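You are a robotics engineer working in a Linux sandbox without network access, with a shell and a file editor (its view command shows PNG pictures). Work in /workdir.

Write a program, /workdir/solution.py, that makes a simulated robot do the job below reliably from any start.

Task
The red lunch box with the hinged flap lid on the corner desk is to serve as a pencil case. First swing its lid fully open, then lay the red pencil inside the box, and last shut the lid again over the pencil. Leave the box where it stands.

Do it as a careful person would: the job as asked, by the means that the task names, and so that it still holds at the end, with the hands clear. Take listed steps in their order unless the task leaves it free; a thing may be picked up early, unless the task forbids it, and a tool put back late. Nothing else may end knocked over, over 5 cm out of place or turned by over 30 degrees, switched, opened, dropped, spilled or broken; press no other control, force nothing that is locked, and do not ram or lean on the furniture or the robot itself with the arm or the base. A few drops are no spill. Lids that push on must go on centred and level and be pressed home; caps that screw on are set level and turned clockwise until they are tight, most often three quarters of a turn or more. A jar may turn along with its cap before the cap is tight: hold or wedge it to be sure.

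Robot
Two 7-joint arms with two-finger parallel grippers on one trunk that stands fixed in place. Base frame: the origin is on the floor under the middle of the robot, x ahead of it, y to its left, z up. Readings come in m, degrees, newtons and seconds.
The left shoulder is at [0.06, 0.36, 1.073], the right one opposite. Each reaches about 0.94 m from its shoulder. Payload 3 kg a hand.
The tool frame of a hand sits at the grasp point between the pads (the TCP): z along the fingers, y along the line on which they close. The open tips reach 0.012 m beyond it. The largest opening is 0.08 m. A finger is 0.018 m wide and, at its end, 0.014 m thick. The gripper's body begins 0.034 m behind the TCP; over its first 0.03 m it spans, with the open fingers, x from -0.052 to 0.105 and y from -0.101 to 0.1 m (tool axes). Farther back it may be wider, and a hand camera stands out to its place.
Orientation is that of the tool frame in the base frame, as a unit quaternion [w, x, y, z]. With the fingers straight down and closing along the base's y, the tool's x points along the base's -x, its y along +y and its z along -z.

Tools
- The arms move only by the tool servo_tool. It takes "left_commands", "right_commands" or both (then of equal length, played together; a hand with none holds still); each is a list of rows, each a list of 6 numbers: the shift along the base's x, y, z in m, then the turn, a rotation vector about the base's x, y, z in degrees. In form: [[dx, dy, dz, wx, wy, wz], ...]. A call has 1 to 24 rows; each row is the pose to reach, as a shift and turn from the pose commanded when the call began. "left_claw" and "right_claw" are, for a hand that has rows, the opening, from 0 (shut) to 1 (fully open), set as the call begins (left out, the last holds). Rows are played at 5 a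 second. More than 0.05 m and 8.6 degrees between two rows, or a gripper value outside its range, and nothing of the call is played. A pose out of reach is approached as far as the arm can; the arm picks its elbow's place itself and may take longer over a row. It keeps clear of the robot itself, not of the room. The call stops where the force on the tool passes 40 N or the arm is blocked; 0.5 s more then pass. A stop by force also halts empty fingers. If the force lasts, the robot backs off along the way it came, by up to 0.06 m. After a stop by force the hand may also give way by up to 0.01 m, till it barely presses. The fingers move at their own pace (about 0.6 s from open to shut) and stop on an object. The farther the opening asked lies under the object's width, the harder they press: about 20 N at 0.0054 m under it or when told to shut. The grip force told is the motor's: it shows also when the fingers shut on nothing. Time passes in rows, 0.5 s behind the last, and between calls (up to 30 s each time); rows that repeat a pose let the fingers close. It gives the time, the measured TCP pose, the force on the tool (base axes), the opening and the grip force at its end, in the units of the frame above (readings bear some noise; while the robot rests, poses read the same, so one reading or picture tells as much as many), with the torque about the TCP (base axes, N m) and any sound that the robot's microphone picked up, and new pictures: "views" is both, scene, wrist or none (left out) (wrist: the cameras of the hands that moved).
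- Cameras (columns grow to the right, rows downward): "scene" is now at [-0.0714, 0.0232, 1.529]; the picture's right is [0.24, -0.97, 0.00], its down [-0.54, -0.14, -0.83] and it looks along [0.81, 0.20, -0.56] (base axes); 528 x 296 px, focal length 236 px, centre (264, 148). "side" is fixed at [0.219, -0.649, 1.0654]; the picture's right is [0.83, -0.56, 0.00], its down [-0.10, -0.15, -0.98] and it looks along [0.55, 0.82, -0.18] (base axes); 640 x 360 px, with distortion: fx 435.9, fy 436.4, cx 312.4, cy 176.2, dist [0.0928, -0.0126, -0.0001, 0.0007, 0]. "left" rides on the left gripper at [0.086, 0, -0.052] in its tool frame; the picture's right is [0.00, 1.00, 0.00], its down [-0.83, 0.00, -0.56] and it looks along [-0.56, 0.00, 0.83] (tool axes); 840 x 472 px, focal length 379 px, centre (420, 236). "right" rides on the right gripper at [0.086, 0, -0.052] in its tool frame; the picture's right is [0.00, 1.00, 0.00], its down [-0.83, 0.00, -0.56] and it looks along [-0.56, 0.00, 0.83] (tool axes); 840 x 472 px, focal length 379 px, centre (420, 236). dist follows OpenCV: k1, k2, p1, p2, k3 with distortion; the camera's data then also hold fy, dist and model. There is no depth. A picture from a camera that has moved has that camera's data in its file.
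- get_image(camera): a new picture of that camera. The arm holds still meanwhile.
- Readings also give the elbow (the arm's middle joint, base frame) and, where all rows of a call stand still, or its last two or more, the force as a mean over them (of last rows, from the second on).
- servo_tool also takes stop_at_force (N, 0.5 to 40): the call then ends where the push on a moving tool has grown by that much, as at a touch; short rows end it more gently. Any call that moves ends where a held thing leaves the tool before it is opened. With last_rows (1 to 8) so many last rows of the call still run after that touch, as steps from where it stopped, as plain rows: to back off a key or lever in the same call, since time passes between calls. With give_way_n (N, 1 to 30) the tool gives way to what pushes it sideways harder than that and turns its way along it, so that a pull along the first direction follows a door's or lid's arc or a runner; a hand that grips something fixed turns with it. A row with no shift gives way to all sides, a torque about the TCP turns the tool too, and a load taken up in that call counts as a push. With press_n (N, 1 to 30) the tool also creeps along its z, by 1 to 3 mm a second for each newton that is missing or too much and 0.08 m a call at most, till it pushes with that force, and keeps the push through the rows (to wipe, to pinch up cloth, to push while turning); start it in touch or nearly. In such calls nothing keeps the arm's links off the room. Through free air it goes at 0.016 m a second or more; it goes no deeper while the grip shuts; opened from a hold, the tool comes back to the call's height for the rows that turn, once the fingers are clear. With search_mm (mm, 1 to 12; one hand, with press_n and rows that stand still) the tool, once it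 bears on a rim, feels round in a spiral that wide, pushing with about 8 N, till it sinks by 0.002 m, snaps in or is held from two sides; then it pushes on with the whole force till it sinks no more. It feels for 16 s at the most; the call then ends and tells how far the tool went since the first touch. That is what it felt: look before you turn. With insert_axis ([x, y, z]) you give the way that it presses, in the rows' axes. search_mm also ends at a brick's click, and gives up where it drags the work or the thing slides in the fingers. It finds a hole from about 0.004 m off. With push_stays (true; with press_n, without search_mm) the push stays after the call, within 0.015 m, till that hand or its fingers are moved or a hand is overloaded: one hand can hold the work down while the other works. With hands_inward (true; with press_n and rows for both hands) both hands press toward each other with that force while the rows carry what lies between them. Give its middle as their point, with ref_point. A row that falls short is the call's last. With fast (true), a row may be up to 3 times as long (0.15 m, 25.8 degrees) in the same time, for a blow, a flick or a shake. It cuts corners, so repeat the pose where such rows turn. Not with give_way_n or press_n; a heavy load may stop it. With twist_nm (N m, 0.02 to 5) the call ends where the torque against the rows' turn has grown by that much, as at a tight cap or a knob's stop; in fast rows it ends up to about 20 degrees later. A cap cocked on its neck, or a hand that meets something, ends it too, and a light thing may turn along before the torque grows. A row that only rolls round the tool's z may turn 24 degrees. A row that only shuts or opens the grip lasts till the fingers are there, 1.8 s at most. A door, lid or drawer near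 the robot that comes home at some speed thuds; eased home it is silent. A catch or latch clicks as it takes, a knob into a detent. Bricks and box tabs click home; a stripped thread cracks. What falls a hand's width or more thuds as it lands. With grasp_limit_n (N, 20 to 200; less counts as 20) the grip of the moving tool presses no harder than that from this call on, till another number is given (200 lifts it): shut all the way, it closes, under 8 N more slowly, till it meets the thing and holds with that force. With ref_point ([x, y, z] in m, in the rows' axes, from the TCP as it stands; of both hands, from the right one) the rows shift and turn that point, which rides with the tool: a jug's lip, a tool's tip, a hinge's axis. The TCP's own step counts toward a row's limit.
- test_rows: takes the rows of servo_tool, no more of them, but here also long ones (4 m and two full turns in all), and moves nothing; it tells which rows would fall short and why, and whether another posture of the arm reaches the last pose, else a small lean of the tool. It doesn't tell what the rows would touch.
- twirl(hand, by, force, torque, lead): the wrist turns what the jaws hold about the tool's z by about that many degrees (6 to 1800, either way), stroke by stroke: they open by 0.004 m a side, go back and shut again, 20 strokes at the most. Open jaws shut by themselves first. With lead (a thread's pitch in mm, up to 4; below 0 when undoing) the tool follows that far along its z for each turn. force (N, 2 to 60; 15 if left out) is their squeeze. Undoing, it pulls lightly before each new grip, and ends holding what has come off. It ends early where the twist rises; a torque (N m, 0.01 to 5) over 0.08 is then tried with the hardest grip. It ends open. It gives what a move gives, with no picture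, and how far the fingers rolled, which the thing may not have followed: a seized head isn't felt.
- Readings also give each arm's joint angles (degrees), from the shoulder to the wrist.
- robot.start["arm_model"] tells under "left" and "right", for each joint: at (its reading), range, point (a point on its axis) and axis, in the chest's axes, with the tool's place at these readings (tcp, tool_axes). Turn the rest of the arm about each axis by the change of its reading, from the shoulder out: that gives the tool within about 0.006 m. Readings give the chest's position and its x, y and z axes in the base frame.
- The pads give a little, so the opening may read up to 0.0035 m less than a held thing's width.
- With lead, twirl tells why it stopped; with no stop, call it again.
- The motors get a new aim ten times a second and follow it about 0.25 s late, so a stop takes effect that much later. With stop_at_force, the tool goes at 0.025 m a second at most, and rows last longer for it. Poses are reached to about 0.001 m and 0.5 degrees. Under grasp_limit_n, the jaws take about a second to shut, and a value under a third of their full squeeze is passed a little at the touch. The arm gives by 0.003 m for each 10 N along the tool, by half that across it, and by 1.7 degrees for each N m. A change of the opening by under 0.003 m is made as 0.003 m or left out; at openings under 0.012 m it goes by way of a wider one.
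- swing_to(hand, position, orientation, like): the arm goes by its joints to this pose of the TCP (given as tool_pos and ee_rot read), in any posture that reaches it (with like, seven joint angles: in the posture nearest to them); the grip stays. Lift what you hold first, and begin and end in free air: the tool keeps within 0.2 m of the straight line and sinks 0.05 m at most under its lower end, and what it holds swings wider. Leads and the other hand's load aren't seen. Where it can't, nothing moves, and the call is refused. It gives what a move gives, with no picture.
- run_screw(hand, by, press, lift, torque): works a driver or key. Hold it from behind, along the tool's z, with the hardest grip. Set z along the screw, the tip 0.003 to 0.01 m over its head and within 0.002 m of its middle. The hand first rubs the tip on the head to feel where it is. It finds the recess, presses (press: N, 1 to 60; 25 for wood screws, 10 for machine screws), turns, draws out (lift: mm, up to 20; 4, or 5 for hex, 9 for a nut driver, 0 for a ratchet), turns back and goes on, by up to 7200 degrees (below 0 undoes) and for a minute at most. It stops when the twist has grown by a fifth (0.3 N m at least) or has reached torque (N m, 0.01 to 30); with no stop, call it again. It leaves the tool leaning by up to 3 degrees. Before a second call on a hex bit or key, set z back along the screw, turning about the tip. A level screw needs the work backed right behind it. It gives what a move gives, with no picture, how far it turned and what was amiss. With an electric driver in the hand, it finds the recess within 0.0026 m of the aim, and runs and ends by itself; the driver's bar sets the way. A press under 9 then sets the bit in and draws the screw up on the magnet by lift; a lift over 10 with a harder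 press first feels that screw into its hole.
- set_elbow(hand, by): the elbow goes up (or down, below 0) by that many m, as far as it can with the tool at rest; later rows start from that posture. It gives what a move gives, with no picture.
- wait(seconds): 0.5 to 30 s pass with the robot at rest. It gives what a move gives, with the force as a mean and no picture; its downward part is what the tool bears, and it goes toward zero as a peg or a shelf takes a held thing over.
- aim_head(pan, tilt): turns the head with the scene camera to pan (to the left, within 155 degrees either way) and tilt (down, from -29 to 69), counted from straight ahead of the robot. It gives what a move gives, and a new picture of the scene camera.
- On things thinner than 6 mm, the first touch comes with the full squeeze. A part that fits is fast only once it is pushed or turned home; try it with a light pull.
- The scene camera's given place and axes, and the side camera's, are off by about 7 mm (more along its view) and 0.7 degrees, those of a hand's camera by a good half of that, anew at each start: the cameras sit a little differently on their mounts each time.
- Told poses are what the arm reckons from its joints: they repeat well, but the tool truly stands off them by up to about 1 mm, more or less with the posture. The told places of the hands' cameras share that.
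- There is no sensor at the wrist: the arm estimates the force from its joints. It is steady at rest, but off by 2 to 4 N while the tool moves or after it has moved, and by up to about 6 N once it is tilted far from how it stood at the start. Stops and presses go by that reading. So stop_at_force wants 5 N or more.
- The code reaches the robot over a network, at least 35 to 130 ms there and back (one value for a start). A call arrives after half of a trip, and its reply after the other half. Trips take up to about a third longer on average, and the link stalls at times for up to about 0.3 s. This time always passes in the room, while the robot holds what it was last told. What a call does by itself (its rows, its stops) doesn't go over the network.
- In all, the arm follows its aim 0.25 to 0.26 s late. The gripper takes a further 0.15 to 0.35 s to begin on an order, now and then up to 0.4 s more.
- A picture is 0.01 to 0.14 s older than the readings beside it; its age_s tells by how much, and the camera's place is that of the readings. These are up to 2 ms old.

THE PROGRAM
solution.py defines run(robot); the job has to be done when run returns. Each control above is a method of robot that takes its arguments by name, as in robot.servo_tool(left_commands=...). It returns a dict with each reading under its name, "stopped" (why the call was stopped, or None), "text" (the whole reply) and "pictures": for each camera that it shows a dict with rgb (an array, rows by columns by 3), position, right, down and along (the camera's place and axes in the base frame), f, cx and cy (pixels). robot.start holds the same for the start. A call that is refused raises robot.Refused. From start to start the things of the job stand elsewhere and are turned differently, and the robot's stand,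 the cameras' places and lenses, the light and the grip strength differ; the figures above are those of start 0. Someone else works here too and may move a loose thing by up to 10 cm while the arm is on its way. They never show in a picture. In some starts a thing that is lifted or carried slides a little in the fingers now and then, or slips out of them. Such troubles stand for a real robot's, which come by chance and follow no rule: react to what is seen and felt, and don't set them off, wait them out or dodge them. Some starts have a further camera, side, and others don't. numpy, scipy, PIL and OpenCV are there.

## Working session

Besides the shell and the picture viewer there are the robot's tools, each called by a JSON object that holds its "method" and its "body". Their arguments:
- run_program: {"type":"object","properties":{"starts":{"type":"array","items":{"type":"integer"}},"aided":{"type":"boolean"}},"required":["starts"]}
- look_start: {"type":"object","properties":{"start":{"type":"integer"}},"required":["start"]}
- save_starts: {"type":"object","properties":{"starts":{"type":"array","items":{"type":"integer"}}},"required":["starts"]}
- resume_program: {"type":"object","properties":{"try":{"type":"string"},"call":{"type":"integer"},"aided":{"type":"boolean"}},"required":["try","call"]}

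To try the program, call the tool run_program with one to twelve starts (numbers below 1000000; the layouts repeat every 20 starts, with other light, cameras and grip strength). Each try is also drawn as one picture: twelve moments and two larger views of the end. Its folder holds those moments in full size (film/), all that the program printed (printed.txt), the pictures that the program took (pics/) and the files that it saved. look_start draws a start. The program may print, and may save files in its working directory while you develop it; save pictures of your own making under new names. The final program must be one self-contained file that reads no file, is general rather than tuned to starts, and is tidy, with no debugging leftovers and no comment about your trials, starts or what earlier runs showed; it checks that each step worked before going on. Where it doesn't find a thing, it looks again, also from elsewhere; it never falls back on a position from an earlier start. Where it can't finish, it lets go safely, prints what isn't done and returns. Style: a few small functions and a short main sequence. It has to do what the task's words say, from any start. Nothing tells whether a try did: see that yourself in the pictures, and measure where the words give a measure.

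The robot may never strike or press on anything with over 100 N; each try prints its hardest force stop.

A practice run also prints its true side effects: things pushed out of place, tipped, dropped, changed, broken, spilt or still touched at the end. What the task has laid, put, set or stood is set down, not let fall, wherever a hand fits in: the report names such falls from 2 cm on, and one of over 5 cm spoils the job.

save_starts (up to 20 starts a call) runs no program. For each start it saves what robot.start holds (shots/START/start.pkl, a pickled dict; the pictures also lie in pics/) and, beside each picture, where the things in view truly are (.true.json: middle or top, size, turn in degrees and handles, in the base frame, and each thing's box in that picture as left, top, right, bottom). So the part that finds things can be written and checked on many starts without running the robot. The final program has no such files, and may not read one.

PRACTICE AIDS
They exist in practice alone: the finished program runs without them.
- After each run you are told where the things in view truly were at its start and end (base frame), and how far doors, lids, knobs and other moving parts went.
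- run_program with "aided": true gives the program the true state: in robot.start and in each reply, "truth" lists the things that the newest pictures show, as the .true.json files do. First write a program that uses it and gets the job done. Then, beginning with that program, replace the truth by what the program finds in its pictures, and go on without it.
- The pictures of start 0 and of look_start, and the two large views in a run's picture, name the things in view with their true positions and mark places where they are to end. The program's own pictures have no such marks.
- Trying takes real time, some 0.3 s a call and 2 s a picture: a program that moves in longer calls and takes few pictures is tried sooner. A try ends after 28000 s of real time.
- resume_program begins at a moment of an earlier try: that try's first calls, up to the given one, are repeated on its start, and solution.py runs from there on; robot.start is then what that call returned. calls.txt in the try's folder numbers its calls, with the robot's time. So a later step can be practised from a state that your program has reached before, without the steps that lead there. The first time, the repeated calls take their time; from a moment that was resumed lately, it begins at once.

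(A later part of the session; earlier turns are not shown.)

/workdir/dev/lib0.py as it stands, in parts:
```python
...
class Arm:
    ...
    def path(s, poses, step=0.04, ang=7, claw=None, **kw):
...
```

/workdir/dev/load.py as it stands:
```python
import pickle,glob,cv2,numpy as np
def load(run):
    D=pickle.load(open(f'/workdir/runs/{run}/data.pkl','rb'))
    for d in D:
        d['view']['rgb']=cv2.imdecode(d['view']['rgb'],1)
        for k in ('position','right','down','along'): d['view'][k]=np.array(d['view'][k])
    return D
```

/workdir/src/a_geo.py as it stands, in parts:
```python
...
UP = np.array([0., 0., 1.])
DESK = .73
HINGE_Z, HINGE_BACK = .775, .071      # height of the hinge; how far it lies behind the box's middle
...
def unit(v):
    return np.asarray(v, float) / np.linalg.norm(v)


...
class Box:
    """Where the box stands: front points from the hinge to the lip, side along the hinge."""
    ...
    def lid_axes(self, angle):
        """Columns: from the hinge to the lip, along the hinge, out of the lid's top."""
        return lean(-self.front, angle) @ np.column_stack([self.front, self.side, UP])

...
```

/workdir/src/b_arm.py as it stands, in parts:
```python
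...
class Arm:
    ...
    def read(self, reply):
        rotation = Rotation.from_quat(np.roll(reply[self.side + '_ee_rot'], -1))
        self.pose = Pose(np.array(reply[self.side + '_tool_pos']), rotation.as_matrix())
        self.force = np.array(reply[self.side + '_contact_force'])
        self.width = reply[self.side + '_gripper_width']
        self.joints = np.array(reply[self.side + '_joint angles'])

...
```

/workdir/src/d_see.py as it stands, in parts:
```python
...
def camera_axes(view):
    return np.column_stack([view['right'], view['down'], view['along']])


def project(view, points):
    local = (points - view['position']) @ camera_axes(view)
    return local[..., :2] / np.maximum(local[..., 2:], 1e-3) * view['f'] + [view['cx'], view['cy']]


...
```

View /workdir/dev/m.jpg

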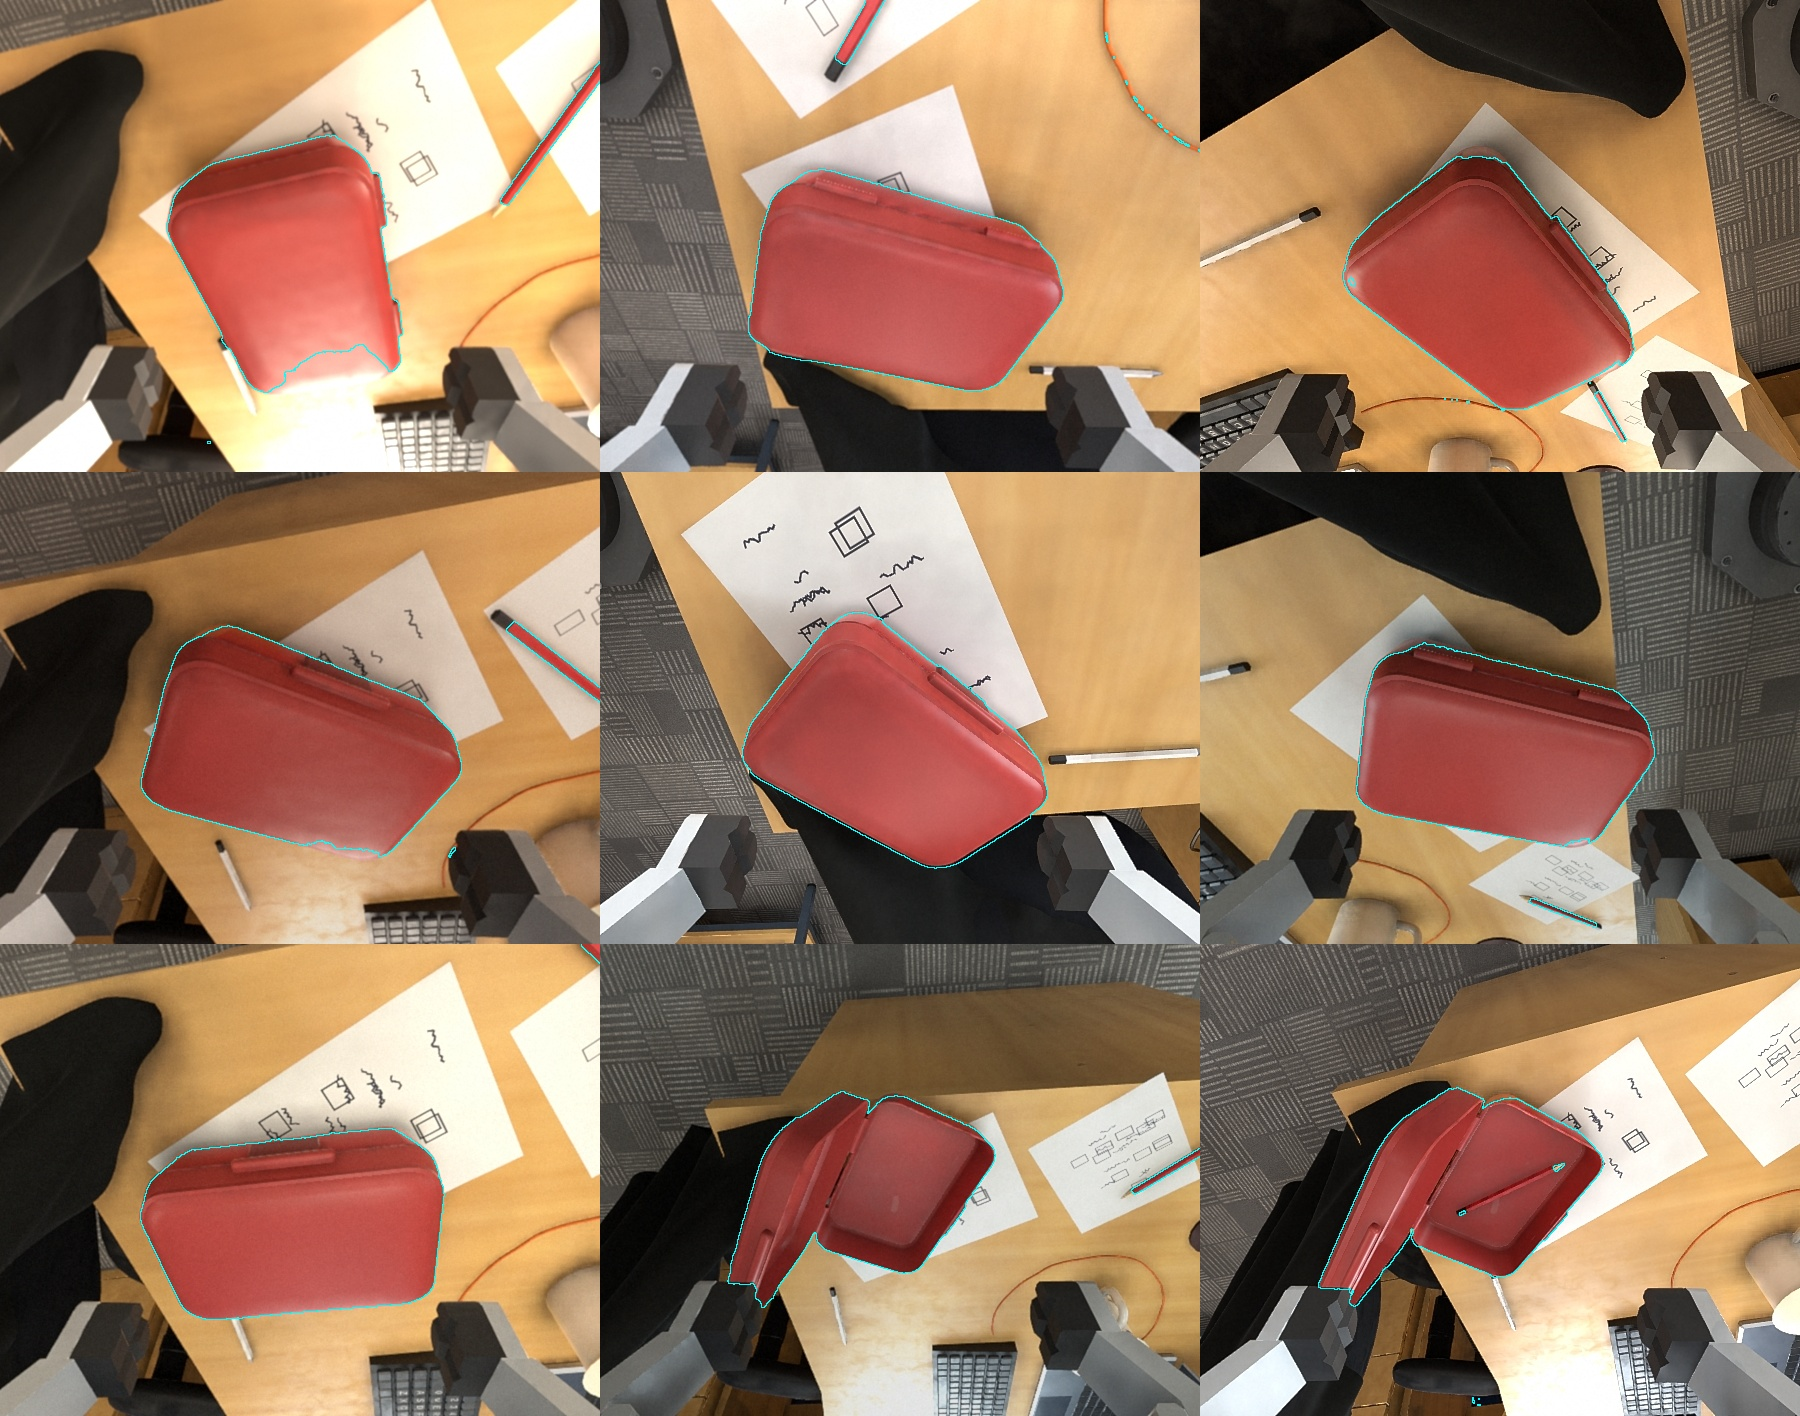

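```bash
cd /workdir; cat > dev/fit1.py <<'E'
import sys; sys.path.insert(0,'/workdir/dev')
from load import *
for f in ('a_geo','b_arm','d_see'): exec(open(f'/workdir/src/{f}.py').read())
from scipy.spatial import ConvexHull
np.set_printoptions(suppress=True,linewidth=200,precision=2)
def redness(rgb):
    r,g,b=cv2.split(cv2.GaussianBlur(rgb.astype(np.float32),(0,0),.7))
    return (r-2*g+b)/(r+25)
def outline(view):
    red=redness(view['rgb'])
    mask=cv2.morphologyEx((red>.22).astype(np.uint8),cv2.MORPH_OPEN,np.ones((7,7),np.uint8))
    c=max(cv2.findContours(mask,cv2.RETR_EXTERNAL,cv2.CHAIN_APPROX_NONE)[0],key=cv2.contourArea)[::3,0]
    sharp=cv2.morphologyEx(red,cv2.MORPH_GRADIENT,np.ones((5,5),np.uint8))[c[:,1],c[:,0]]>.15
    return c[sharp]
def ring(z,wide,long,r):
    a=np.linspace(0,np.pi/2,5)
    return [[sx*(wide-r+r*np.cos(t)),sy*(long-r+r*np.sin(t)),z] for t in a for sx in (1,-1) for sy in (1,-1)]
def block(xs,ys,zs): return np.array(list(product(xs,ys,zs)))
S0=dict(bw0=.06,bl0=.096,br0=.025,bz1=.008,bw1=.066,bl1=.102,br1=.028,bw2=.069,bl2=.105,br2=.03,
   lw0=.069,ll0=.105,lr0=.03,lz1=.0235,lw1=.069,ll1=.105,lr1=.03,lw2=.0625,ll2=.0985,lr2=.024,lz2=.03,
   lipx=.1465,lipy=.035,h0=.035,h1=.08,hr=.004,off=0.,flap=.072)
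def shape(s):
    base=np.array(ring(0,s['bw0'],s['bl0'],s['br0'])+ring(s['bz1'],s['bw1'],s['bl1'],s['br1'])+ring(.0435,s['bw2'],s['bl2'],s['br2']))+[HINGE_BACK+s['off'],0,DESK-HINGE_Z]
    lid=np.array(ring(0,s['lw0'],s['ll0'],s['lr0'])+ring(s['lz1'],s['lw1'],s['ll1'],s['lr1'])+ring(s['lz2'],s['lw2'],s['ll2'],s['lr2']))+[HINGE_BACK+s['off'],0,0]
    lip=block((.14,s['lipx']),(-s['lipy'],s['lipy']),(.002,.01))
    kn=[block((-s['hr'],s['hr']),(k*s['h0'],k*s['h1']),(-.003,.003)) for k in (1,-1)]
    return [(base,0),(lid,1),(lip,1),(kn[0],0),(kn[1],0)]
def remounted(view,m):
    A=camera_axes(view); B=A@Rotation.from_rotvec(m[3:]*.4,degrees=True).as_matrix()
    return dict(view,position=view['position']+A@m[:3]*.003,right=B[:,0],down=B[:,1],along=B[:,2])
def misses(view,pts,box,angle,parts):
    d=[]
    for P,mv in parts:
        e=ConvexHull(project(view,box.hinge+P@box.lid_axes(angle*mv).T)).equations
        d.append((pts@e[:,:2].T+e[:,2]).max(1))
    return np.min(d,0)+.5
def tbox(T):
    l=next(t for t in T if t['name']=='lunch box lid'); ax=np.array(l['axis']); n=unit(np.cross(UP,ax)*[1,1,0])
    if l['now']<60: n=unit(n+unit((np.array(l['handles'][0])-l['pivot'])*[1,1,0]))
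    return np.r_[(np.array(l['pivot'])+HINGE_BACK*n)[:2],np.arctan2(n[1],n[0]),l['now']]
def surveys(runs):
    out=[]
    for i,run in enumerate(runs):
        D=load(run)
        for tag in ('shut','ajar','open','filled'):
            V=[d for d in D if d['tag']==tag and d['cam']=='right']
            if V: out.append(dict(i=i,tag=tag,run=run,views=[d['view'] for d in V],pts=[outline(d['view']) for d in V],true=tbox(V[0]['truth'])))
    return out
RUNS=[f'072_start{s}' for s in (20,22,24,26,28,30,34,39)]
if __name__=='__main__':
    from scipy.sparse import lil_matrix
    U=surveys(RUNS); K=list(S0); n=len(K); v0=np.array(list(S0.values())); nm=6*len(RUNS)
    for u in U: u['pts']=[p[::2] for p in u['pts']]
    def res(x):
        parts=shape(dict(zip(K,v0+x[:n]*.003))); r=[x*np.r_[np.ones(n)*.5,np.ones(len(x)-n)]]
        for j,u in enumerate(U):
            m=x[n+6*u['i']:][:6]; b=Box(*(u['true'][:3]+x[n+nm+3*j:][:3]*[4e-4,4e-4,.004]))
            for v,p in zip(u['views'],u['pts']):
                e=misses(remounted(v,m),p,b,u['true'][3],parts); r.append(.4*e/np.sqrt(1+(e/1.5)**2)**.9)
        return np.concatenate(r)
    N=n+nm+3*len(U); x=np.zeros(N); M=len(res(x)); sp=lil_matrix((M,N)); sp[np.arange(N),np.arange(N)]=1; row=N
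    for j,u in enumerate(U):
        k=sum(len(p) for p in u['pts']); sp[row:row+k,:n]=1; sp[row:row+k,n+6*u['i']:n+6*u['i']+6]=1; sp[row:row+k,n+nm+3*j:n+nm+3*j+3]=1; row+=k
    from scipy.optimize._numdiff import approx_derivative,group_columns
    g=group_columns(sp)
    for it in range(25):
        J=approx_derivative(res,x,method='2-point',abs_step=.02,sparsity=(sp,g)); r=res(x); H=(J.T@J).toarray(); st=np.linalg.solve(H,-J.T@r)
        x=min((x+st*a for a in (.15,.4,1)),key=lambda y:(res(y)**2).sum())
    print('cost',(res(x)**2).sum(),M)
    S=dict(zip(K,np.round(v0+x[:n]*.003,4).tolist())); print(S); pickle.dump(S,open('/workdir/dev/shape.pkl','wb'))
    print(x[n:n+nm].reshape(-1,6)); print(np.std(x[n+nm:].reshape(-1,3),0))
    e=res(x)[N:]/.4; print(np.percentile(abs(e),[50,75,90,97]))
E
time python3 dev/fit1.py
```

```text
cost 1267.7556991896467 11601
{'bw0': 0.0598, 'bl0': 0.0954, 'br0': 0.02, 'bz1': 0.0109, 'bw1': 0.0644, 'bl1': 0.0995, 'br1': 0.0275, 'bw2': 0.0683, 'bl2': 0.104, 'br2': 0.0236, 'lw0': 0.0684, 'll0': 0.104, 'lr0': 0.0235, 'lz1': 0.0241, 'lw1': 0.0659, 'll1': 0.1014, 'lr1': 0.0238, 'lw2': 0.0611, 'll2': 0.097, 'lr2': 0.0244, 'lz2': 0.0278, 'lipx': 0.1447, 'lipy': 0.0335, 'h0': 0.0384, 'h1': 0.0785, 'hr': 0.0016, 'off': -0.0, 'flap': 0.072}
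[[-0.28  0.9  -1.11  0.07  0.45 -0.5 ]
 [ 0.16 -0.08  1.41  0.9   0.67 -1.44]
 [ 0.51 -0.25 -0.37  2.71 -0.19  0.86]
 [ 0.01  0.61  1.63  1.25 -0.72 -0.48]
 [ 0.47  1.46  2.89  1.08 -0.05  0.04]
 [ 0.52  1.41 -0.4   0.59 -0.83 -0.07]
 [ 0.44  1.27 -2.71  0.04  0.15  0.36]
 [ 0.86 -0.02 -1.13 -0.05  0.32  0.06]]
[1.24 0.82 0.42]
[0.55 0.96 1.32 1.57]
real	0m49.021s
user	0m48.448s
sys	0m0.719s
```

```bash
cd /workdir; cat > dev/fit2.py <<'E'
exec(open('/workdir/dev/fit1.py').read().split("if __name__")[0])
import time
S=pickle.load(open('/workdir/dev/shape.pkl','rb')); parts=shape(S); U=surveys(RUNS); rng=np.random.default_rng(0)
NM=int(sys.argv[1])
def fit(u,x0):
    def res(x):
        b=Box(*x[:3]); m=x[4:]
        return np.concatenate([m]+[misses(dict(remounted(v,m[:6]),f=v['f']*(1+.005*m[6:].sum())),p,b,x[3],parts) for v,p in zip(u['views'],u['pts'])])
    x=np.r_[x0,np.zeros(NM)]
    for fs in (6,1):
        r=least_squares(res,x,loss='cauchy',f_scale=fs,x_scale=[.001,.001,.01,1]+[1]*NM,diff_step=None,max_nfev=25,ftol=1e-4); x=r.x
    return x,r.cost/len(r.fun),np.mean(abs(r.fun)<1.5)
def one(u):
    t=time.time(); x0=u['true']+np.r_[.015,-.015,.15,0]; x0[3]=0 if x0[3]<50 else 105
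    x,c,g=fit(u,x0); e=x[:4]-u['true']; b=Box(*u['true'][:3]); s=''
    if u['tag']=='shut':
        x2,c2,g2=fit(u,x0+[0,0,np.pi,0]); s=f'flipped {c2:.3f} {g2:.2f}'
    return f"{u['run'][9:]} {u['tag']:6} {np.r_[e[:2],0]@b.lid_axes(0)[:,:2]*1e3} {np.degrees(e[2]):.2f} ang {x[3]:.1f}/{u['true'][3]} {np.round(x[4:],1)} c {c:.3f} {g:.2f} {time.time()-t:.0f}s {s}"
from multiprocessing import Pool
for r in Pool(2).map(one,U): print(r)
E
export OMP_NUM_THREADS=1; time python3 dev/fit2.py 7
```

```text
20 shut   [-0.73  0.35] -0.82 ang 0.7/-0.0 [-0.1  1.2 -1.3  0.3  0.5  2.  -0.2] c 0.198 0.91 1s flipped 0.265 0.87
20 ajar   [-0.95 -0.26] -0.36 ang 3.2/2.6 [-0.3  0.8 -0.5 -0.1  0.8  0.8 -1.7] c 0.164 0.92 0s 
20 open   [-0.81 -0.16] -0.75 ang 105.5/105.0 [ 0.4 -0.9 -3.3 -1.7 -0.1  0.4  3.3] c 0.270 0.88 0s 
20 filled [-1.49 -0.51] -0.79 ang 105.5/105.0 [ 0.8 -1.  -3.2 -1.8 -0.4  0.6  2.8] c 0.265 0.88 0s 
22 shut   [-1.25  1.74] -0.11 ang 0.7/-0.0 [ 0.7 -0.3  1.4  0.5  0.1 -0.2 -0.2] c 0.113 0.97 1s flipped 0.205 0.91
22 ajar   [0.5  1.16] -0.29 ang 3.6/2.6 [ 0.8 -0.2  1.7  0.4 -0.1 -0.4 -1.3] c 0.159 0.94 0s 
22 open   [-0.69  1.31] -0.93 ang 105.1/105.0 [ 0.9 -1.4  0.3 -0.6  0.1  0.2  2.2] c 0.183 0.92 0s 
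22 filled [-0.36  1.29] -0.98 ang 105.2/105.0 [ 0.7 -1.5  0.7 -0.6  0.2  0.2  1.3] c 0.182 0.93 0s 
24 shut   [-0.29 -0.9 ] -8.82 ang -0.3/-0.0 [ 10.6   0.2   2.4   2.4 -12.4  19.5  -4.8] c 0.214 0.92 1s flipped 0.334 0.80
24 ajar   [-0.23 -0.52] -9.16 ang 2.2/2.6 [ 10.5   0.2   2.9   2.4 -12.3  19.8  -5.9] c 0.221 0.91 0s 
26 shut   [ 0.68 -0.99] -0.18 ang 0.4/-0.0 [-0.2  0.8  1.8  1.6 -0.3 -0.2 -0.7] c 0.127 0.96 1s flipped 0.296 0.83
26 ajar   [ 0.17 -0.62] -0.16 ang 2.8/2.6 [-0.   0.8  1.6  1.5 -0.6 -0.4 -0. ] c 0.149 0.95 0s 
26 open   [ 0.26 -1.03] -0.16 ang 104.0/105.0 [ 0.1  0.1  2.2  0.6 -0.8 -0.5 -0.4] c 0.252 0.85 0s 
26 filled [ 0.33 -1.07] -0.22 ang 104.2/105.0 [-0.   0.2  2.   0.7 -0.6 -0.4 -0.2] c 0.258 0.84 0s 
28 shut   [ 0.36 -0.94] -10.23 ang -0.4/-0.0 [ 12.1   1.2   3.7  -0.5 -14.6  20.9   0.5] c 0.245 0.90 1s flipped 0.295 0.86
28 ajar   [ 0.08 -0.24] -9.36 ang 1.8/2.6 [ 11.6   0.8   2.8  -0.9 -14.1  19.1   2.7] c 0.273 0.88 0s 
28 open   [-0.19  0.09] -6.88 ang 104.2/105.0 [ 9.6  0.1  4.1 -1.1 -9.  13.7  0. ] c 0.340 0.79 0s 
28 filled [-0.25  0.07] -8.90 ang 104.5/105.0 [ 12.9   0.1   4.1  -1.4 -12.5  17.7   0.3] c 0.316 0.82 0s 
30 shut   [0.14 0.93] -0.10 ang -1.8/-0.0 [ 0.3  0.3 -3.6 -0.3 -0.5 -0.4  8.6] c 0.393 0.78 1s flipped 0.488 0.71
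30 ajar   [0.69 0.76] -0.08 ang 1.0/2.6 [ 0.2  0.5 -4.  -0.1 -0.3 -0.1  9. ] c 0.405 0.78 0s 
30 open   [0.71 0.57] -5.44 ang 105.5/105.0 [ 8.9  0.8  0.1 -0.5 -8.9 12.1 -0.3] c 0.406 0.80 0s 
30 filled [0.57 0.55] -5.38 ang 105.5/105.0 [ 8.7  0.7 -0.1 -0.6 -8.6 11.9  0. ] c 0.408 0.78 0s 
34 shut   [-0.12  0.14] 0.10 ang -1.2/-0.0 [ 0.5  1.3 -2.1  0.4 -0.  -0.2 -0.3] c 0.192 0.94 0s flipped 0.275 0.88
34 ajar   [-0.29  0.45] 0.36 ang 1.2/2.6 [ 0.6  1.2 -2.2  0.5 -0.2 -0.4  0. ] c 0.195 0.94 0s 
34 open   [-0.42  0.55] 0.22 ang 105.6/105.0 [ 0.2  0.3 -2.2 -0.9  0.4  0.1 -1.2] c 0.419 0.80 0s 
34 filled [-0.13  0.39] 0.28 ang 105.6/105.0 [ 0.3  0.4 -2.1 -0.9  0.3 -0.1 -1.2] c 0.416 0.80 0s 
39 shut   [ 1.09 -0.78] 0.15 ang 0.7/-0.0 [ 0.4  0.2  0.6  0.5  1.1  0.1 -4.5] c 0.252 0.86 1s flipped 0.380 0.76
39 ajar   [ 1.28 -0.46] 0.11 ang 3.4/2.6 [ 0.2  0.4 -0.1  0.6  1.4  0.3 -3.2] c 0.284 0.84 0s 
39 open   [ 1.08 -1.12] -3.03 ang 103.9/105.0 [ 4.8 -0.9  2.6 -1.  -3.3  5.8 -5.6] c 0.356 0.78 0s 
39 filled [ 1.19 -1.08] -0.22 ang 103.9/105.0 [ 0.3 -0.5  2.7 -0.4  1.2  0.1 -5.8] c 0.422 0.75 0s 
real	0m7.483s
user	0m11.950s
sys	0m0.565s
```

```bash
cd /workdir; cat > dev/fit3.py <<'E'
exec(open('/workdir/dev/fit1.py').read().split("if __name__")[0])
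S=pickle.load(open('/workdir/dev/shape.pkl','rb')); parts=shape(S); U=surveys(RUNS)
def fit(u,x0):
    def res(x,s):
        b=Box(*x[:3]); m=x[4:]
        e=np.concatenate([misses(remounted(v,m[:6]),p,b,x[3],parts) for v,p in zip(u['views'],u['pts'])])+m[6]*.5
        return np.r_[m,.3*s*np.arctan(e/s)]
    x=np.r_[x0,np.zeros(7)]
    for s in (20,4,1):
        r=least_squares(res,x,x_scale=[.001,.001,.01,1]+[1]*7,max_nfev=25,ftol=1e-4,args=(s,)); x=r.x
    return x,np.mean(r.fun[7:]**2)/.09,np.mean(abs(r.fun)<.3)
def one(u):
    x0=u['true']+np.r_[.015,-.015,.15,0]; x0[3]=0 if x0[3]<50 else 105
    x,c,g=fit(u,x0); e=x[:4]-u['true']; b=Box(*u['true'][:3]); s=''
    if u['tag']=='shut':
        x2,c2,g2=fit(u,x0+[0,0,np.pi,0]); s=f'flipped {c2:.3f} {g2:.2f}'
    ims=[]
    for v,p in zip(u['views'],u['pts']):
        w=remounted(v,x[4:10]); im=v['rgb'].copy(); E=misses(w,p,Box(*x[:3]),x[3],parts)+x[10]*.5; c0=p.mean(0)
        for q,ee in zip(p,E): cv2.line(im,tuple(map(int,q)),tuple(map(int,q+unit(q-c0)*np.clip(ee,-5,5)*8)),(0,255,255) if ee>0 else (0,0,255),1)
        ims.append(im[60:440,170:670])
    return f"{u['run'][9:]} {u['tag']:6} {np.r_[e[:2],0]@b.lid_axes(0)[:,:2]*1e3} {np.degrees(e[2]):.2f} ang {x[3]:.1f}/{u['true'][3]} {np.round(x[4:],1)} c {c:.3f} {g:.2f} {s}",np.hstack(ims)
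from multiprocessing import Pool
R=Pool(2).map(one,U)
for r,u in zip(R,U):
    if u['tag']!='filled': print(r[0])
cv2.imwrite('/workdir/dev/m.jpg',np.vstack([r[1] for r,u in zip(R,U) if (u['run'][9:],u['tag']) in (('30','shut'),('39','shut'),('34','open'))])[...,::-1])
E
export OMP_NUM_THREADS=1; time python3 dev/fit3.py
```

```text
20 shut   [-0.78  0.39] -0.22 ang 0.5/-0.0 [-0.1  0.7 -1.  -0.3  0.4  0.3  0.5] c 0.316 0.89 flipped 0.406 0.84
20 ajar   [-0.95 -0.26] -0.22 ang 3.0/2.6 [-0.   0.6 -0.9 -0.5  0.3  0.2  0.6] c 0.278 0.92 
20 open   [-0.41 -0.03] -0.59 ang 105.1/105.0 [ 0.1  0.2 -1.  -0.7  0.2  0.2  0.8] c 0.401 0.88 
22 shut   [-1.26  1.71] -0.08 ang 0.8/-0.0 [ 0.6 -0.4  1.2  0.4  0.2 -0.2 -0.2] c 0.197 0.96 flipped 0.326 0.89
22 ajar   [0.5  1.13] -0.29 ang 3.5/2.6 [ 0.7 -0.3  1.1  0.3  0.1 -0.3  0. ] c 0.280 0.94 
22 open   [-0.61  1.34] -0.76 ang 104.9/105.0 [ 0.6 -0.7  1.4  0.1  0.4 -0.2  0.1] c 0.323 0.93 
24 shut   [-0.37 -1.07] 0.46 ang 0.5/-0.0 [ 0.2 -1.1 -0.3  1.5  0.2  0.1  0.4] c 0.396 0.84 flipped 0.550 0.73
24 ajar   [-0.42 -0.71] 0.13 ang 2.6/2.6 [ 0.1 -1.2 -0.1  1.3  0.4  0.3  0.5] c 0.405 0.85 
26 shut   [ 0.68 -1.04] -0.21 ang 0.5/-0.0 [-0.2  0.2  1.5  0.8 -0.3 -0.1 -0.1] c 0.233 0.95 flipped 0.426 0.82
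26 ajar   [ 0.17 -0.67] -0.20 ang 3.0/2.6 [-0.2  0.2  1.5  0.7 -0.3 -0.1 -0.2] c 0.266 0.94 
26 open   [ 0.14 -1.1 ] -0.19 ang 104.4/105.0 [-0.1 -0.1  1.5  0.4 -0.5 -0.3 -0.5] c 0.412 0.85 
28 shut   [ 0.26 -0.59] 0.10 ang -0.1/-0.0 [ 0.4  0.6  2.7  0.   0.1 -0.1 -0.8] c 0.469 0.82 flipped 0.509 0.78
28 ajar   [ 0.02 -0.01] 0.29 ang 2.4/2.6 [ 0.5  0.6  2.6 -0.  -0.1 -0.3 -0.9] c 0.495 0.79 
28 open   [-0.46  0.08] -0.19 ang 104.3/105.0 [ 0.4  0.5  2.8 -0.1  0.1 -0.2 -0.8] c 0.588 0.77 
30 shut   [-0.02  0.87] -0.29 ang -1.7/-0.0 [-0.   0.6  0.   0.1 -0.1 -0.  -0.7] c 0.551 0.77 flipped 0.637 0.72
30 ajar   [0.45 0.74] -0.18 ang 1.3/2.6 [-0.1  0.7 -0.3  0.2  0.   0.1 -0.8] c 0.565 0.78 
30 open   [-0.32  0.38] 0.32 ang 105.2/105.0 [ 0.   0.5 -0.4 -0.4 -0.4 -0.2 -0.4] c 0.561 0.73 
34 shut   [-0.14  0.11] 0.05 ang -1.5/-0.0 [ 0.3  0.7 -1.8 -0.3  0.2 -0.1  0.2] c 0.343 0.93 flipped 0.443 0.85
34 ajar   [-0.29  0.43] 0.28 ang 1.0/2.6 [ 0.4  0.7 -1.9 -0.2  0.1 -0.1  0.2] c 0.349 0.94 
34 open   [-0.29  0.53] 0.29 ang 105.5/105.0 [ 0.2  0.4 -2.1 -0.8  0.3  0.1  1. ] c 0.522 0.81 
39 shut   [ 1.05 -0.65] 0.10 ang 0.3/-0.0 [ 0.7 -0.3 -0.9 -0.3  0.6  0.   0.8] c 0.384 0.85 flipped 0.529 0.75
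39 ajar   [ 1.23 -0.3 ] 0.07 ang 3.1/2.6 [ 0.6 -0.1 -1.  -0.1  0.7  0.2  0.7] c 0.432 0.84 
39 open   [ 1.23 -0.81] -0.12 ang 104.6/105.0 [ 0.7 -0.3 -0.8 -0.4  0.6  0.   0.6] c 0.569 0.75 
real	0m8.040s
user	0m13.593s
sys	0m0.606s
```

View /workdir/dev/m.jpg

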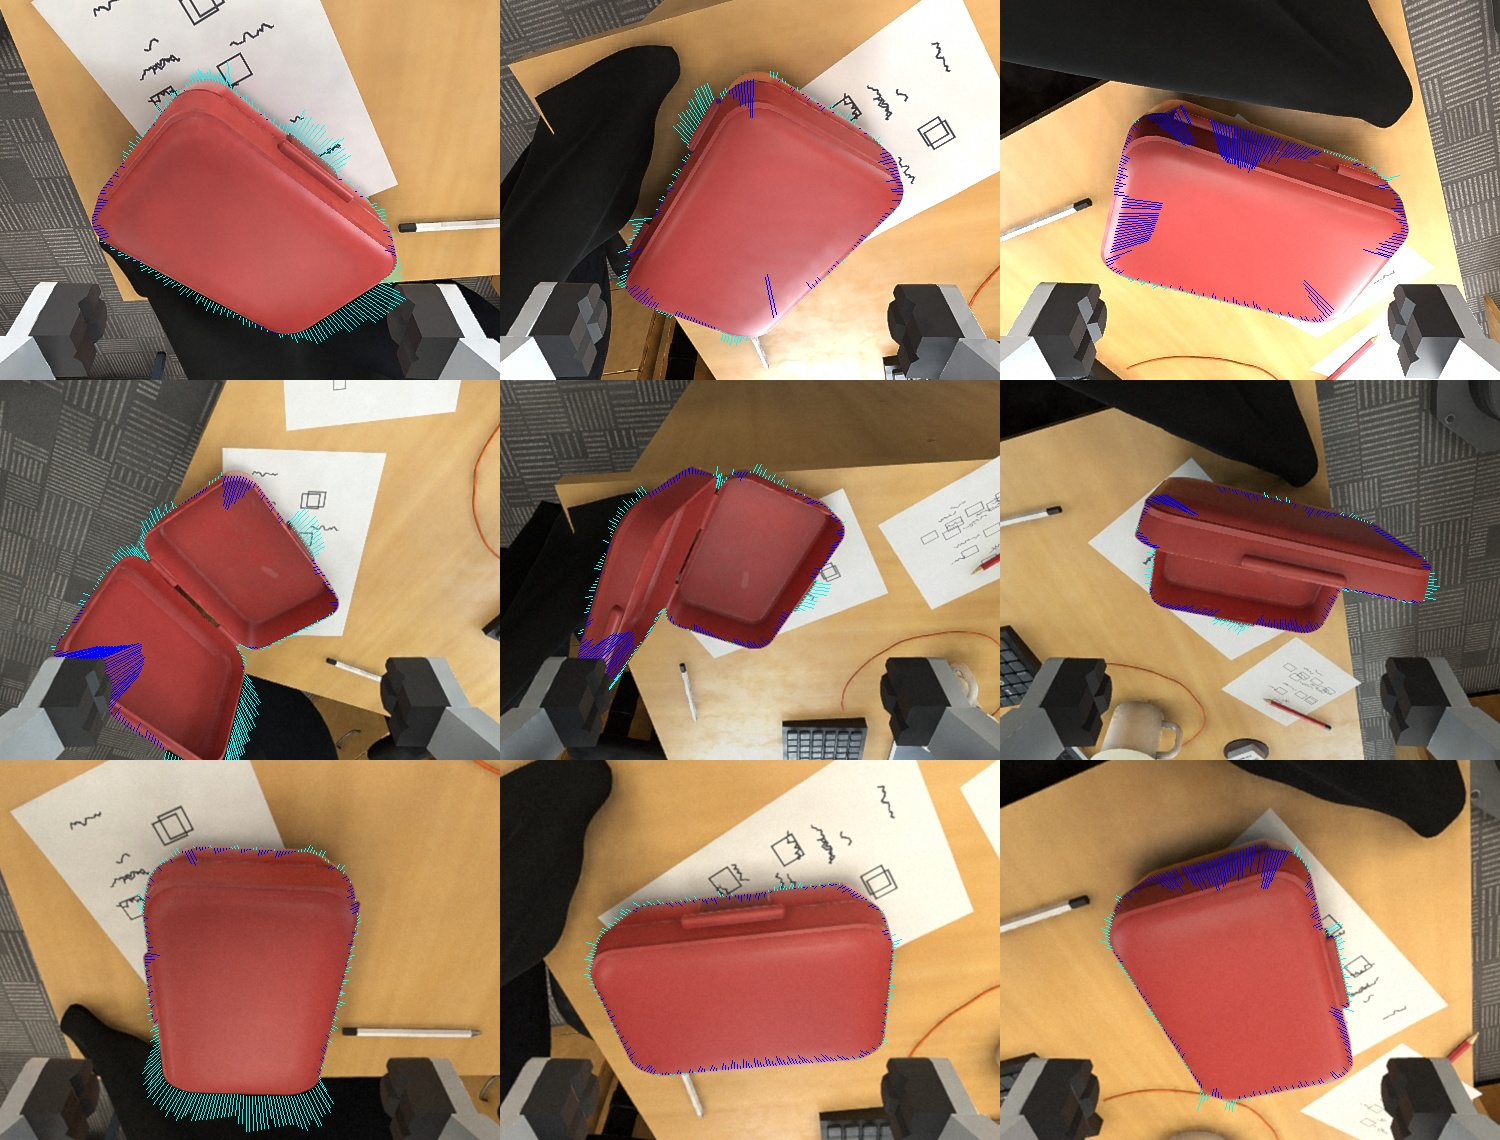

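```bash
cd /workdir; python3 - <<'E'
p='dev/fit1.py'; s=open(p).read()
a=s.index('def redness'); b=s.index('def ring')
s=s[:a]+'''def red_mask(rgb):
    r,g,b=cv2.split(cv2.GaussianBlur(rgb.astype(np.float32),(0,0),.8))
    red=r-2*g+b
    return ((red>.17*(r+25))&(red>.5*cv2.dilate(red,np.ones((7,7))))).astype(np.uint8),red
def outline(view):
    mask,red=red_mask(view['rgb'])
    mask=cv2.morphologyEx(cv2.morphologyEx(mask,cv2.MORPH_CLOSE,np.ones((5,5),np.uint8)),cv2.MORPH_OPEN,cv2.getStructuringElement(cv2.MORPH_ELLIPSE,(9,9)))
    c=max(cv2.findContours(mask,cv2.RETR_EXTERNAL,cv2.CHAIN_APPROX_NONE)[0],key=cv2.contourArea)[::3,0]
    sharp=cv2.morphologyEx(red,cv2.MORPH_GRADIENT,np.ones((5,5),np.uint8))[c[:,1],c[:,0]]>25
    return c[sharp]
'''+s[b:]
s=s.replace("off=0.,flap=.072","off=0.,flap=.1435,fy=.024,fz=-.02,hz=.003,lipz=.01")
s=s.replace("(.002,.01))","(.002,s['lipz']))").replace("(-.003,.003)) for k","(-s['hz'],s['hz'])) for k")
s=s.replace("return [(base,0),","return [(block((.13,s['flap']),(-s['fy'],s['fy']),(s['fz'],-.002)),0),(base,0),")
s=s.replace("r.append(.4*e/np.sqrt(1+(e/1.5)**2)**.9)","r.append(.4*np.arctan(e/(1 if it>6 else 4))*(1 if it>6 else 4))").replace("    def res(x):\n        parts","    it=0\n    def res(x):\n        parts")
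open(p,'w').write(s)
E
export OMP_NUM_THREADS=1; python3 dev/fit1.py; python3 dev/fit3.py
```

```text
cost 736.9526269929647 11486
{'bw0': 0.0601, 'bl0': 0.0959, 'br0': 0.0237, 'bz1': 0.0069, 'bw1': 0.0631, 'bl1': 0.0985, 'br1': 0.0239, 'bw2': 0.0678, 'bl2': 0.1036, 'br2': 0.0228, 'lw0': 0.0685, 'll0': 0.1041, 'lr0': 0.0241, 'lz1': 0.0237, 'lw1': 0.0658, 'll1': 0.1014, 'lr1': 0.0237, 'lw2': 0.061, 'll2': 0.0968, 'lr2': 0.0227, 'lz2': 0.028, 'lipx': 0.1449, 'lipy': 0.0337, 'h0': 0.0348, 'h1': 0.0829, 'hr': 0.0021, 'off': -0.0, 'flap': 0.1412, 'fy': 0.0235, 'fz': -0.0225, 'hz': 0.0, 'lipz': 0.0089}
[[-0.32  0.98 -1.02  0.12  0.52 -0.6 ]
 [ 0.14  0.04  1.48  1.    0.71 -1.39]
 [ 0.43 -0.63 -0.2   2.16 -0.08  0.7 ]
 [ 0.08  0.57  1.73  1.13 -0.84 -0.36]
 [ 0.61  1.44  3.02  1.   -0.29  0.15]
 [ 0.25  1.28 -0.52  0.46 -0.61  0.1 ]
 [ 0.41  1.21 -2.6  -0.04  0.11  0.53]
 [ 0.95  0.1  -0.97  0.04  0.2   0.12]]
[1.24 0.78 0.36]
[0.43 0.69 0.92 1.23]
20 shut   [-0.45  0.45] -0.27 ang 0.2/-0.0 [-0.2  0.8 -0.8 -0.3  0.5  0.5  0.5] c 0.284 0.92 flipped 0.392 0.85
20 ajar   [-0.63 -0.21] -0.30 ang 2.7/2.6 [-0.1  0.6 -0.7 -0.4  0.4  0.4  0.4] c 0.280 0.93 
20 open   [-0.33  0.3 ] -0.57 ang 104.9/105.0 [ 0.2  0.5 -0.8 -0.4  0.1  0.1  0.6] c 0.355 0.92 
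22 shut   [-1.11  1.78] -0.12 ang 0.5/-0.0 [ 0.6 -0.3  1.4  0.6  0.2 -0.2 -0.2] c 0.168 0.98 flipped 0.270 0.93
22 ajar   [0.58 1.37] -0.33 ang 3.4/2.6 [ 0.6 -0.2  1.2  0.4  0.1 -0.2 -0.1] c 0.169 0.99 
22 open   [-0.72  1.47] -0.72 ang 104.8/105.0 [ 0.5 -0.5  1.6  0.3  0.4 -0.1  0. ] c 0.266 0.96 
24 shut   [-0.22 -0.72] 0.39 ang 0.4/-0.0 [ 0.2 -1.1 -0.2  1.5  0.2  0.2  0.2] c 0.204 0.97 flipped 0.363 0.87
24 ajar   [-0.32 -0.45] 0.10 ang 3.0/2.6 [ 0.2 -1.1 -0.1  1.4  0.2  0.2  0.2] c 0.217 0.96 
26 shut   [ 0.59 -0.9 ] -0.11 ang 0.2/-0.0 [-0.1  0.2  1.7  0.6 -0.4 -0.2 -0.3] c 0.150 0.98 flipped 0.332 0.87
26 ajar   [ 0.06 -0.51] -0.09 ang 2.6/2.6 [-0.2  0.1  1.7  0.5 -0.4 -0.2 -0.3] c 0.176 0.98 
26 open   [ 0.45 -0.97] 0.02 ang 104.8/105.0 [-0.  -0.   1.7  0.5 -0.7 -0.5 -0.3] c 0.247 0.95 
28 shut   [ 0.11 -0.52] 0.02 ang -0.0/-0.0 [ 0.4  0.7  2.9 -0.   0.  -0.  -0.9] c 0.236 0.97 flipped 0.351 0.89
28 ajar   [-0.15 -0.07] 0.14 ang 2.5/2.6 [ 0.5  0.7  2.8  0.  -0.1 -0.1 -0.8] c 0.291 0.95 
28 open   [-0.75  0.13] -0.08 ang 104.3/105.0 [ 0.1  0.5  3.1 -0.1  0.2  0.1 -0.4] c 0.367 0.93 
30 shut   [-0.14  0.69] -0.07 ang -1.0/-0.0 [ 0.   0.7 -0.1 -0.1 -0.3 -0.2 -0.3] c 0.366 0.90 flipped 0.510 0.80
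30 ajar   [0.46 0.57] 0.06 ang 2.1/2.6 [ 0.1  0.8 -0.4 -0.1 -0.3 -0.3 -0.3] c 0.277 0.94 
30 open   [0.17 0.18] 0.10 ang 105.1/105.0 [-0.1  0.7 -0.4 -0.2 -0.2  0.1 -0. ] c 0.386 0.90 
34 shut   [-0.24 -0.2 ] 0.10 ang -0.8/-0.0 [ 0.4  0.7 -1.9 -0.5  0.1 -0.2  0.4] c 0.170 0.98 flipped 0.325 0.90
34 ajar   [-0.27  0.2 ] 0.36 ang 1.7/2.6 [ 0.4  0.7 -2.  -0.5  0.  -0.2  0.3] c 0.185 0.98 
34 open   [-0.5 -0.1] 0.11 ang 104.9/105.0 [-0.   0.9 -1.9 -0.4  0.4  0.3  1.1] c 0.371 0.91 
39 shut   [ 1.   -0.52] 0.12 ang 0.5/-0.0 [ 0.7 -0.1 -0.9 -0.2  0.5 -0.1  0.5] c 0.255 0.95 flipped 0.422 0.83
39 ajar   [ 1.12 -0.08] 0.14 ang 3.3/2.6 [ 0.6  0.1 -0.9 -0.   0.6  0.   0.5] c 0.275 0.94 
39 open   [ 1.58 -0.64] -0.04 ang 104.9/105.0 [ 0.6 -0.4 -0.5 -0.4  0.6  0.1  0.7] c 0.350 0.93 
```

```bash
cd /workdir; grep "  grip\|  over\|  down" runs/*/log.txt | awk '{print $2, ($3<0.004?"empty":"held")}' | sort | uniq -c; grep "  grip\|  over\|  down" runs/*/log.txt | awk '$3<0.005 || $3>0.009' | cut -c1-160 | head -20; grep -il "someone\|moved by" runs/*/*.txt | head -3
python3 - <<'E'
import sys; sys.path.insert(0,'/workdir/dev')
from load import *
ims=[];ims2=[]
for s in (20,22,26,30,34,39):
    D=load(f'072_start{s}'); ims.append(D[0]['view']['rgb']); ims2.append(cv2.resize([d for d in D if d['tag']=='pencil'][0]['view']['rgb'],(528,296),interpolation=cv2.INTER_AREA))
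ims+=ims2
cv2.imwrite('/workdir/dev/m.jpg',np.vstack([np.hstack(ims[i:i+3]) for i in (0,3,6,9)])[...,::-1])
for s in range(20):
    st=pickle.load(open(f'/workdir/shots/{s}/start.pkl','rb')); print(st['left_tool_pos'],st['right_tool_pos'],st['left_ee_rot'],end=' |') if s%3==0 else 0
E
```

```text
     36 down held
     38 grip held
     38 over held
[0.5616, 0.1545, 1.1078] [0.4958, -0.2476, 1.124] [0.0, 0.0, 1.0, 0.0] |[0.4885, 0.2582, 1.1251] [0.4678, -0.243, 1.1401] [0.0, 0.0, 1.0, 0.0] |[0.5921, 0.1457, 1.0829] [0.4767, -0.2507, 1.1249] [0.0, 0.0, 1.0, 0.0] |[0.4997, 0.2769, 1.0634] [0.5178, -0.2316, 1.1327] [0.0, -0.001, 1.0, 0.0] |[0.579, 0.0237, 1.1209] [0.5581, -0.4004, 1.1475] [0.0, 0.0, 1.0, 0.0] |[0.4656, 0.1367, 1.0726] [0.5919, -0.3641, 1.1515] [0.0, 0.0, 1.0, 0.0] |[0.5688, 0.1552, 1.0731] [0.5529, -0.2976, 1.0485] [0.0, 0.0, 1.0, 0.0] |
```

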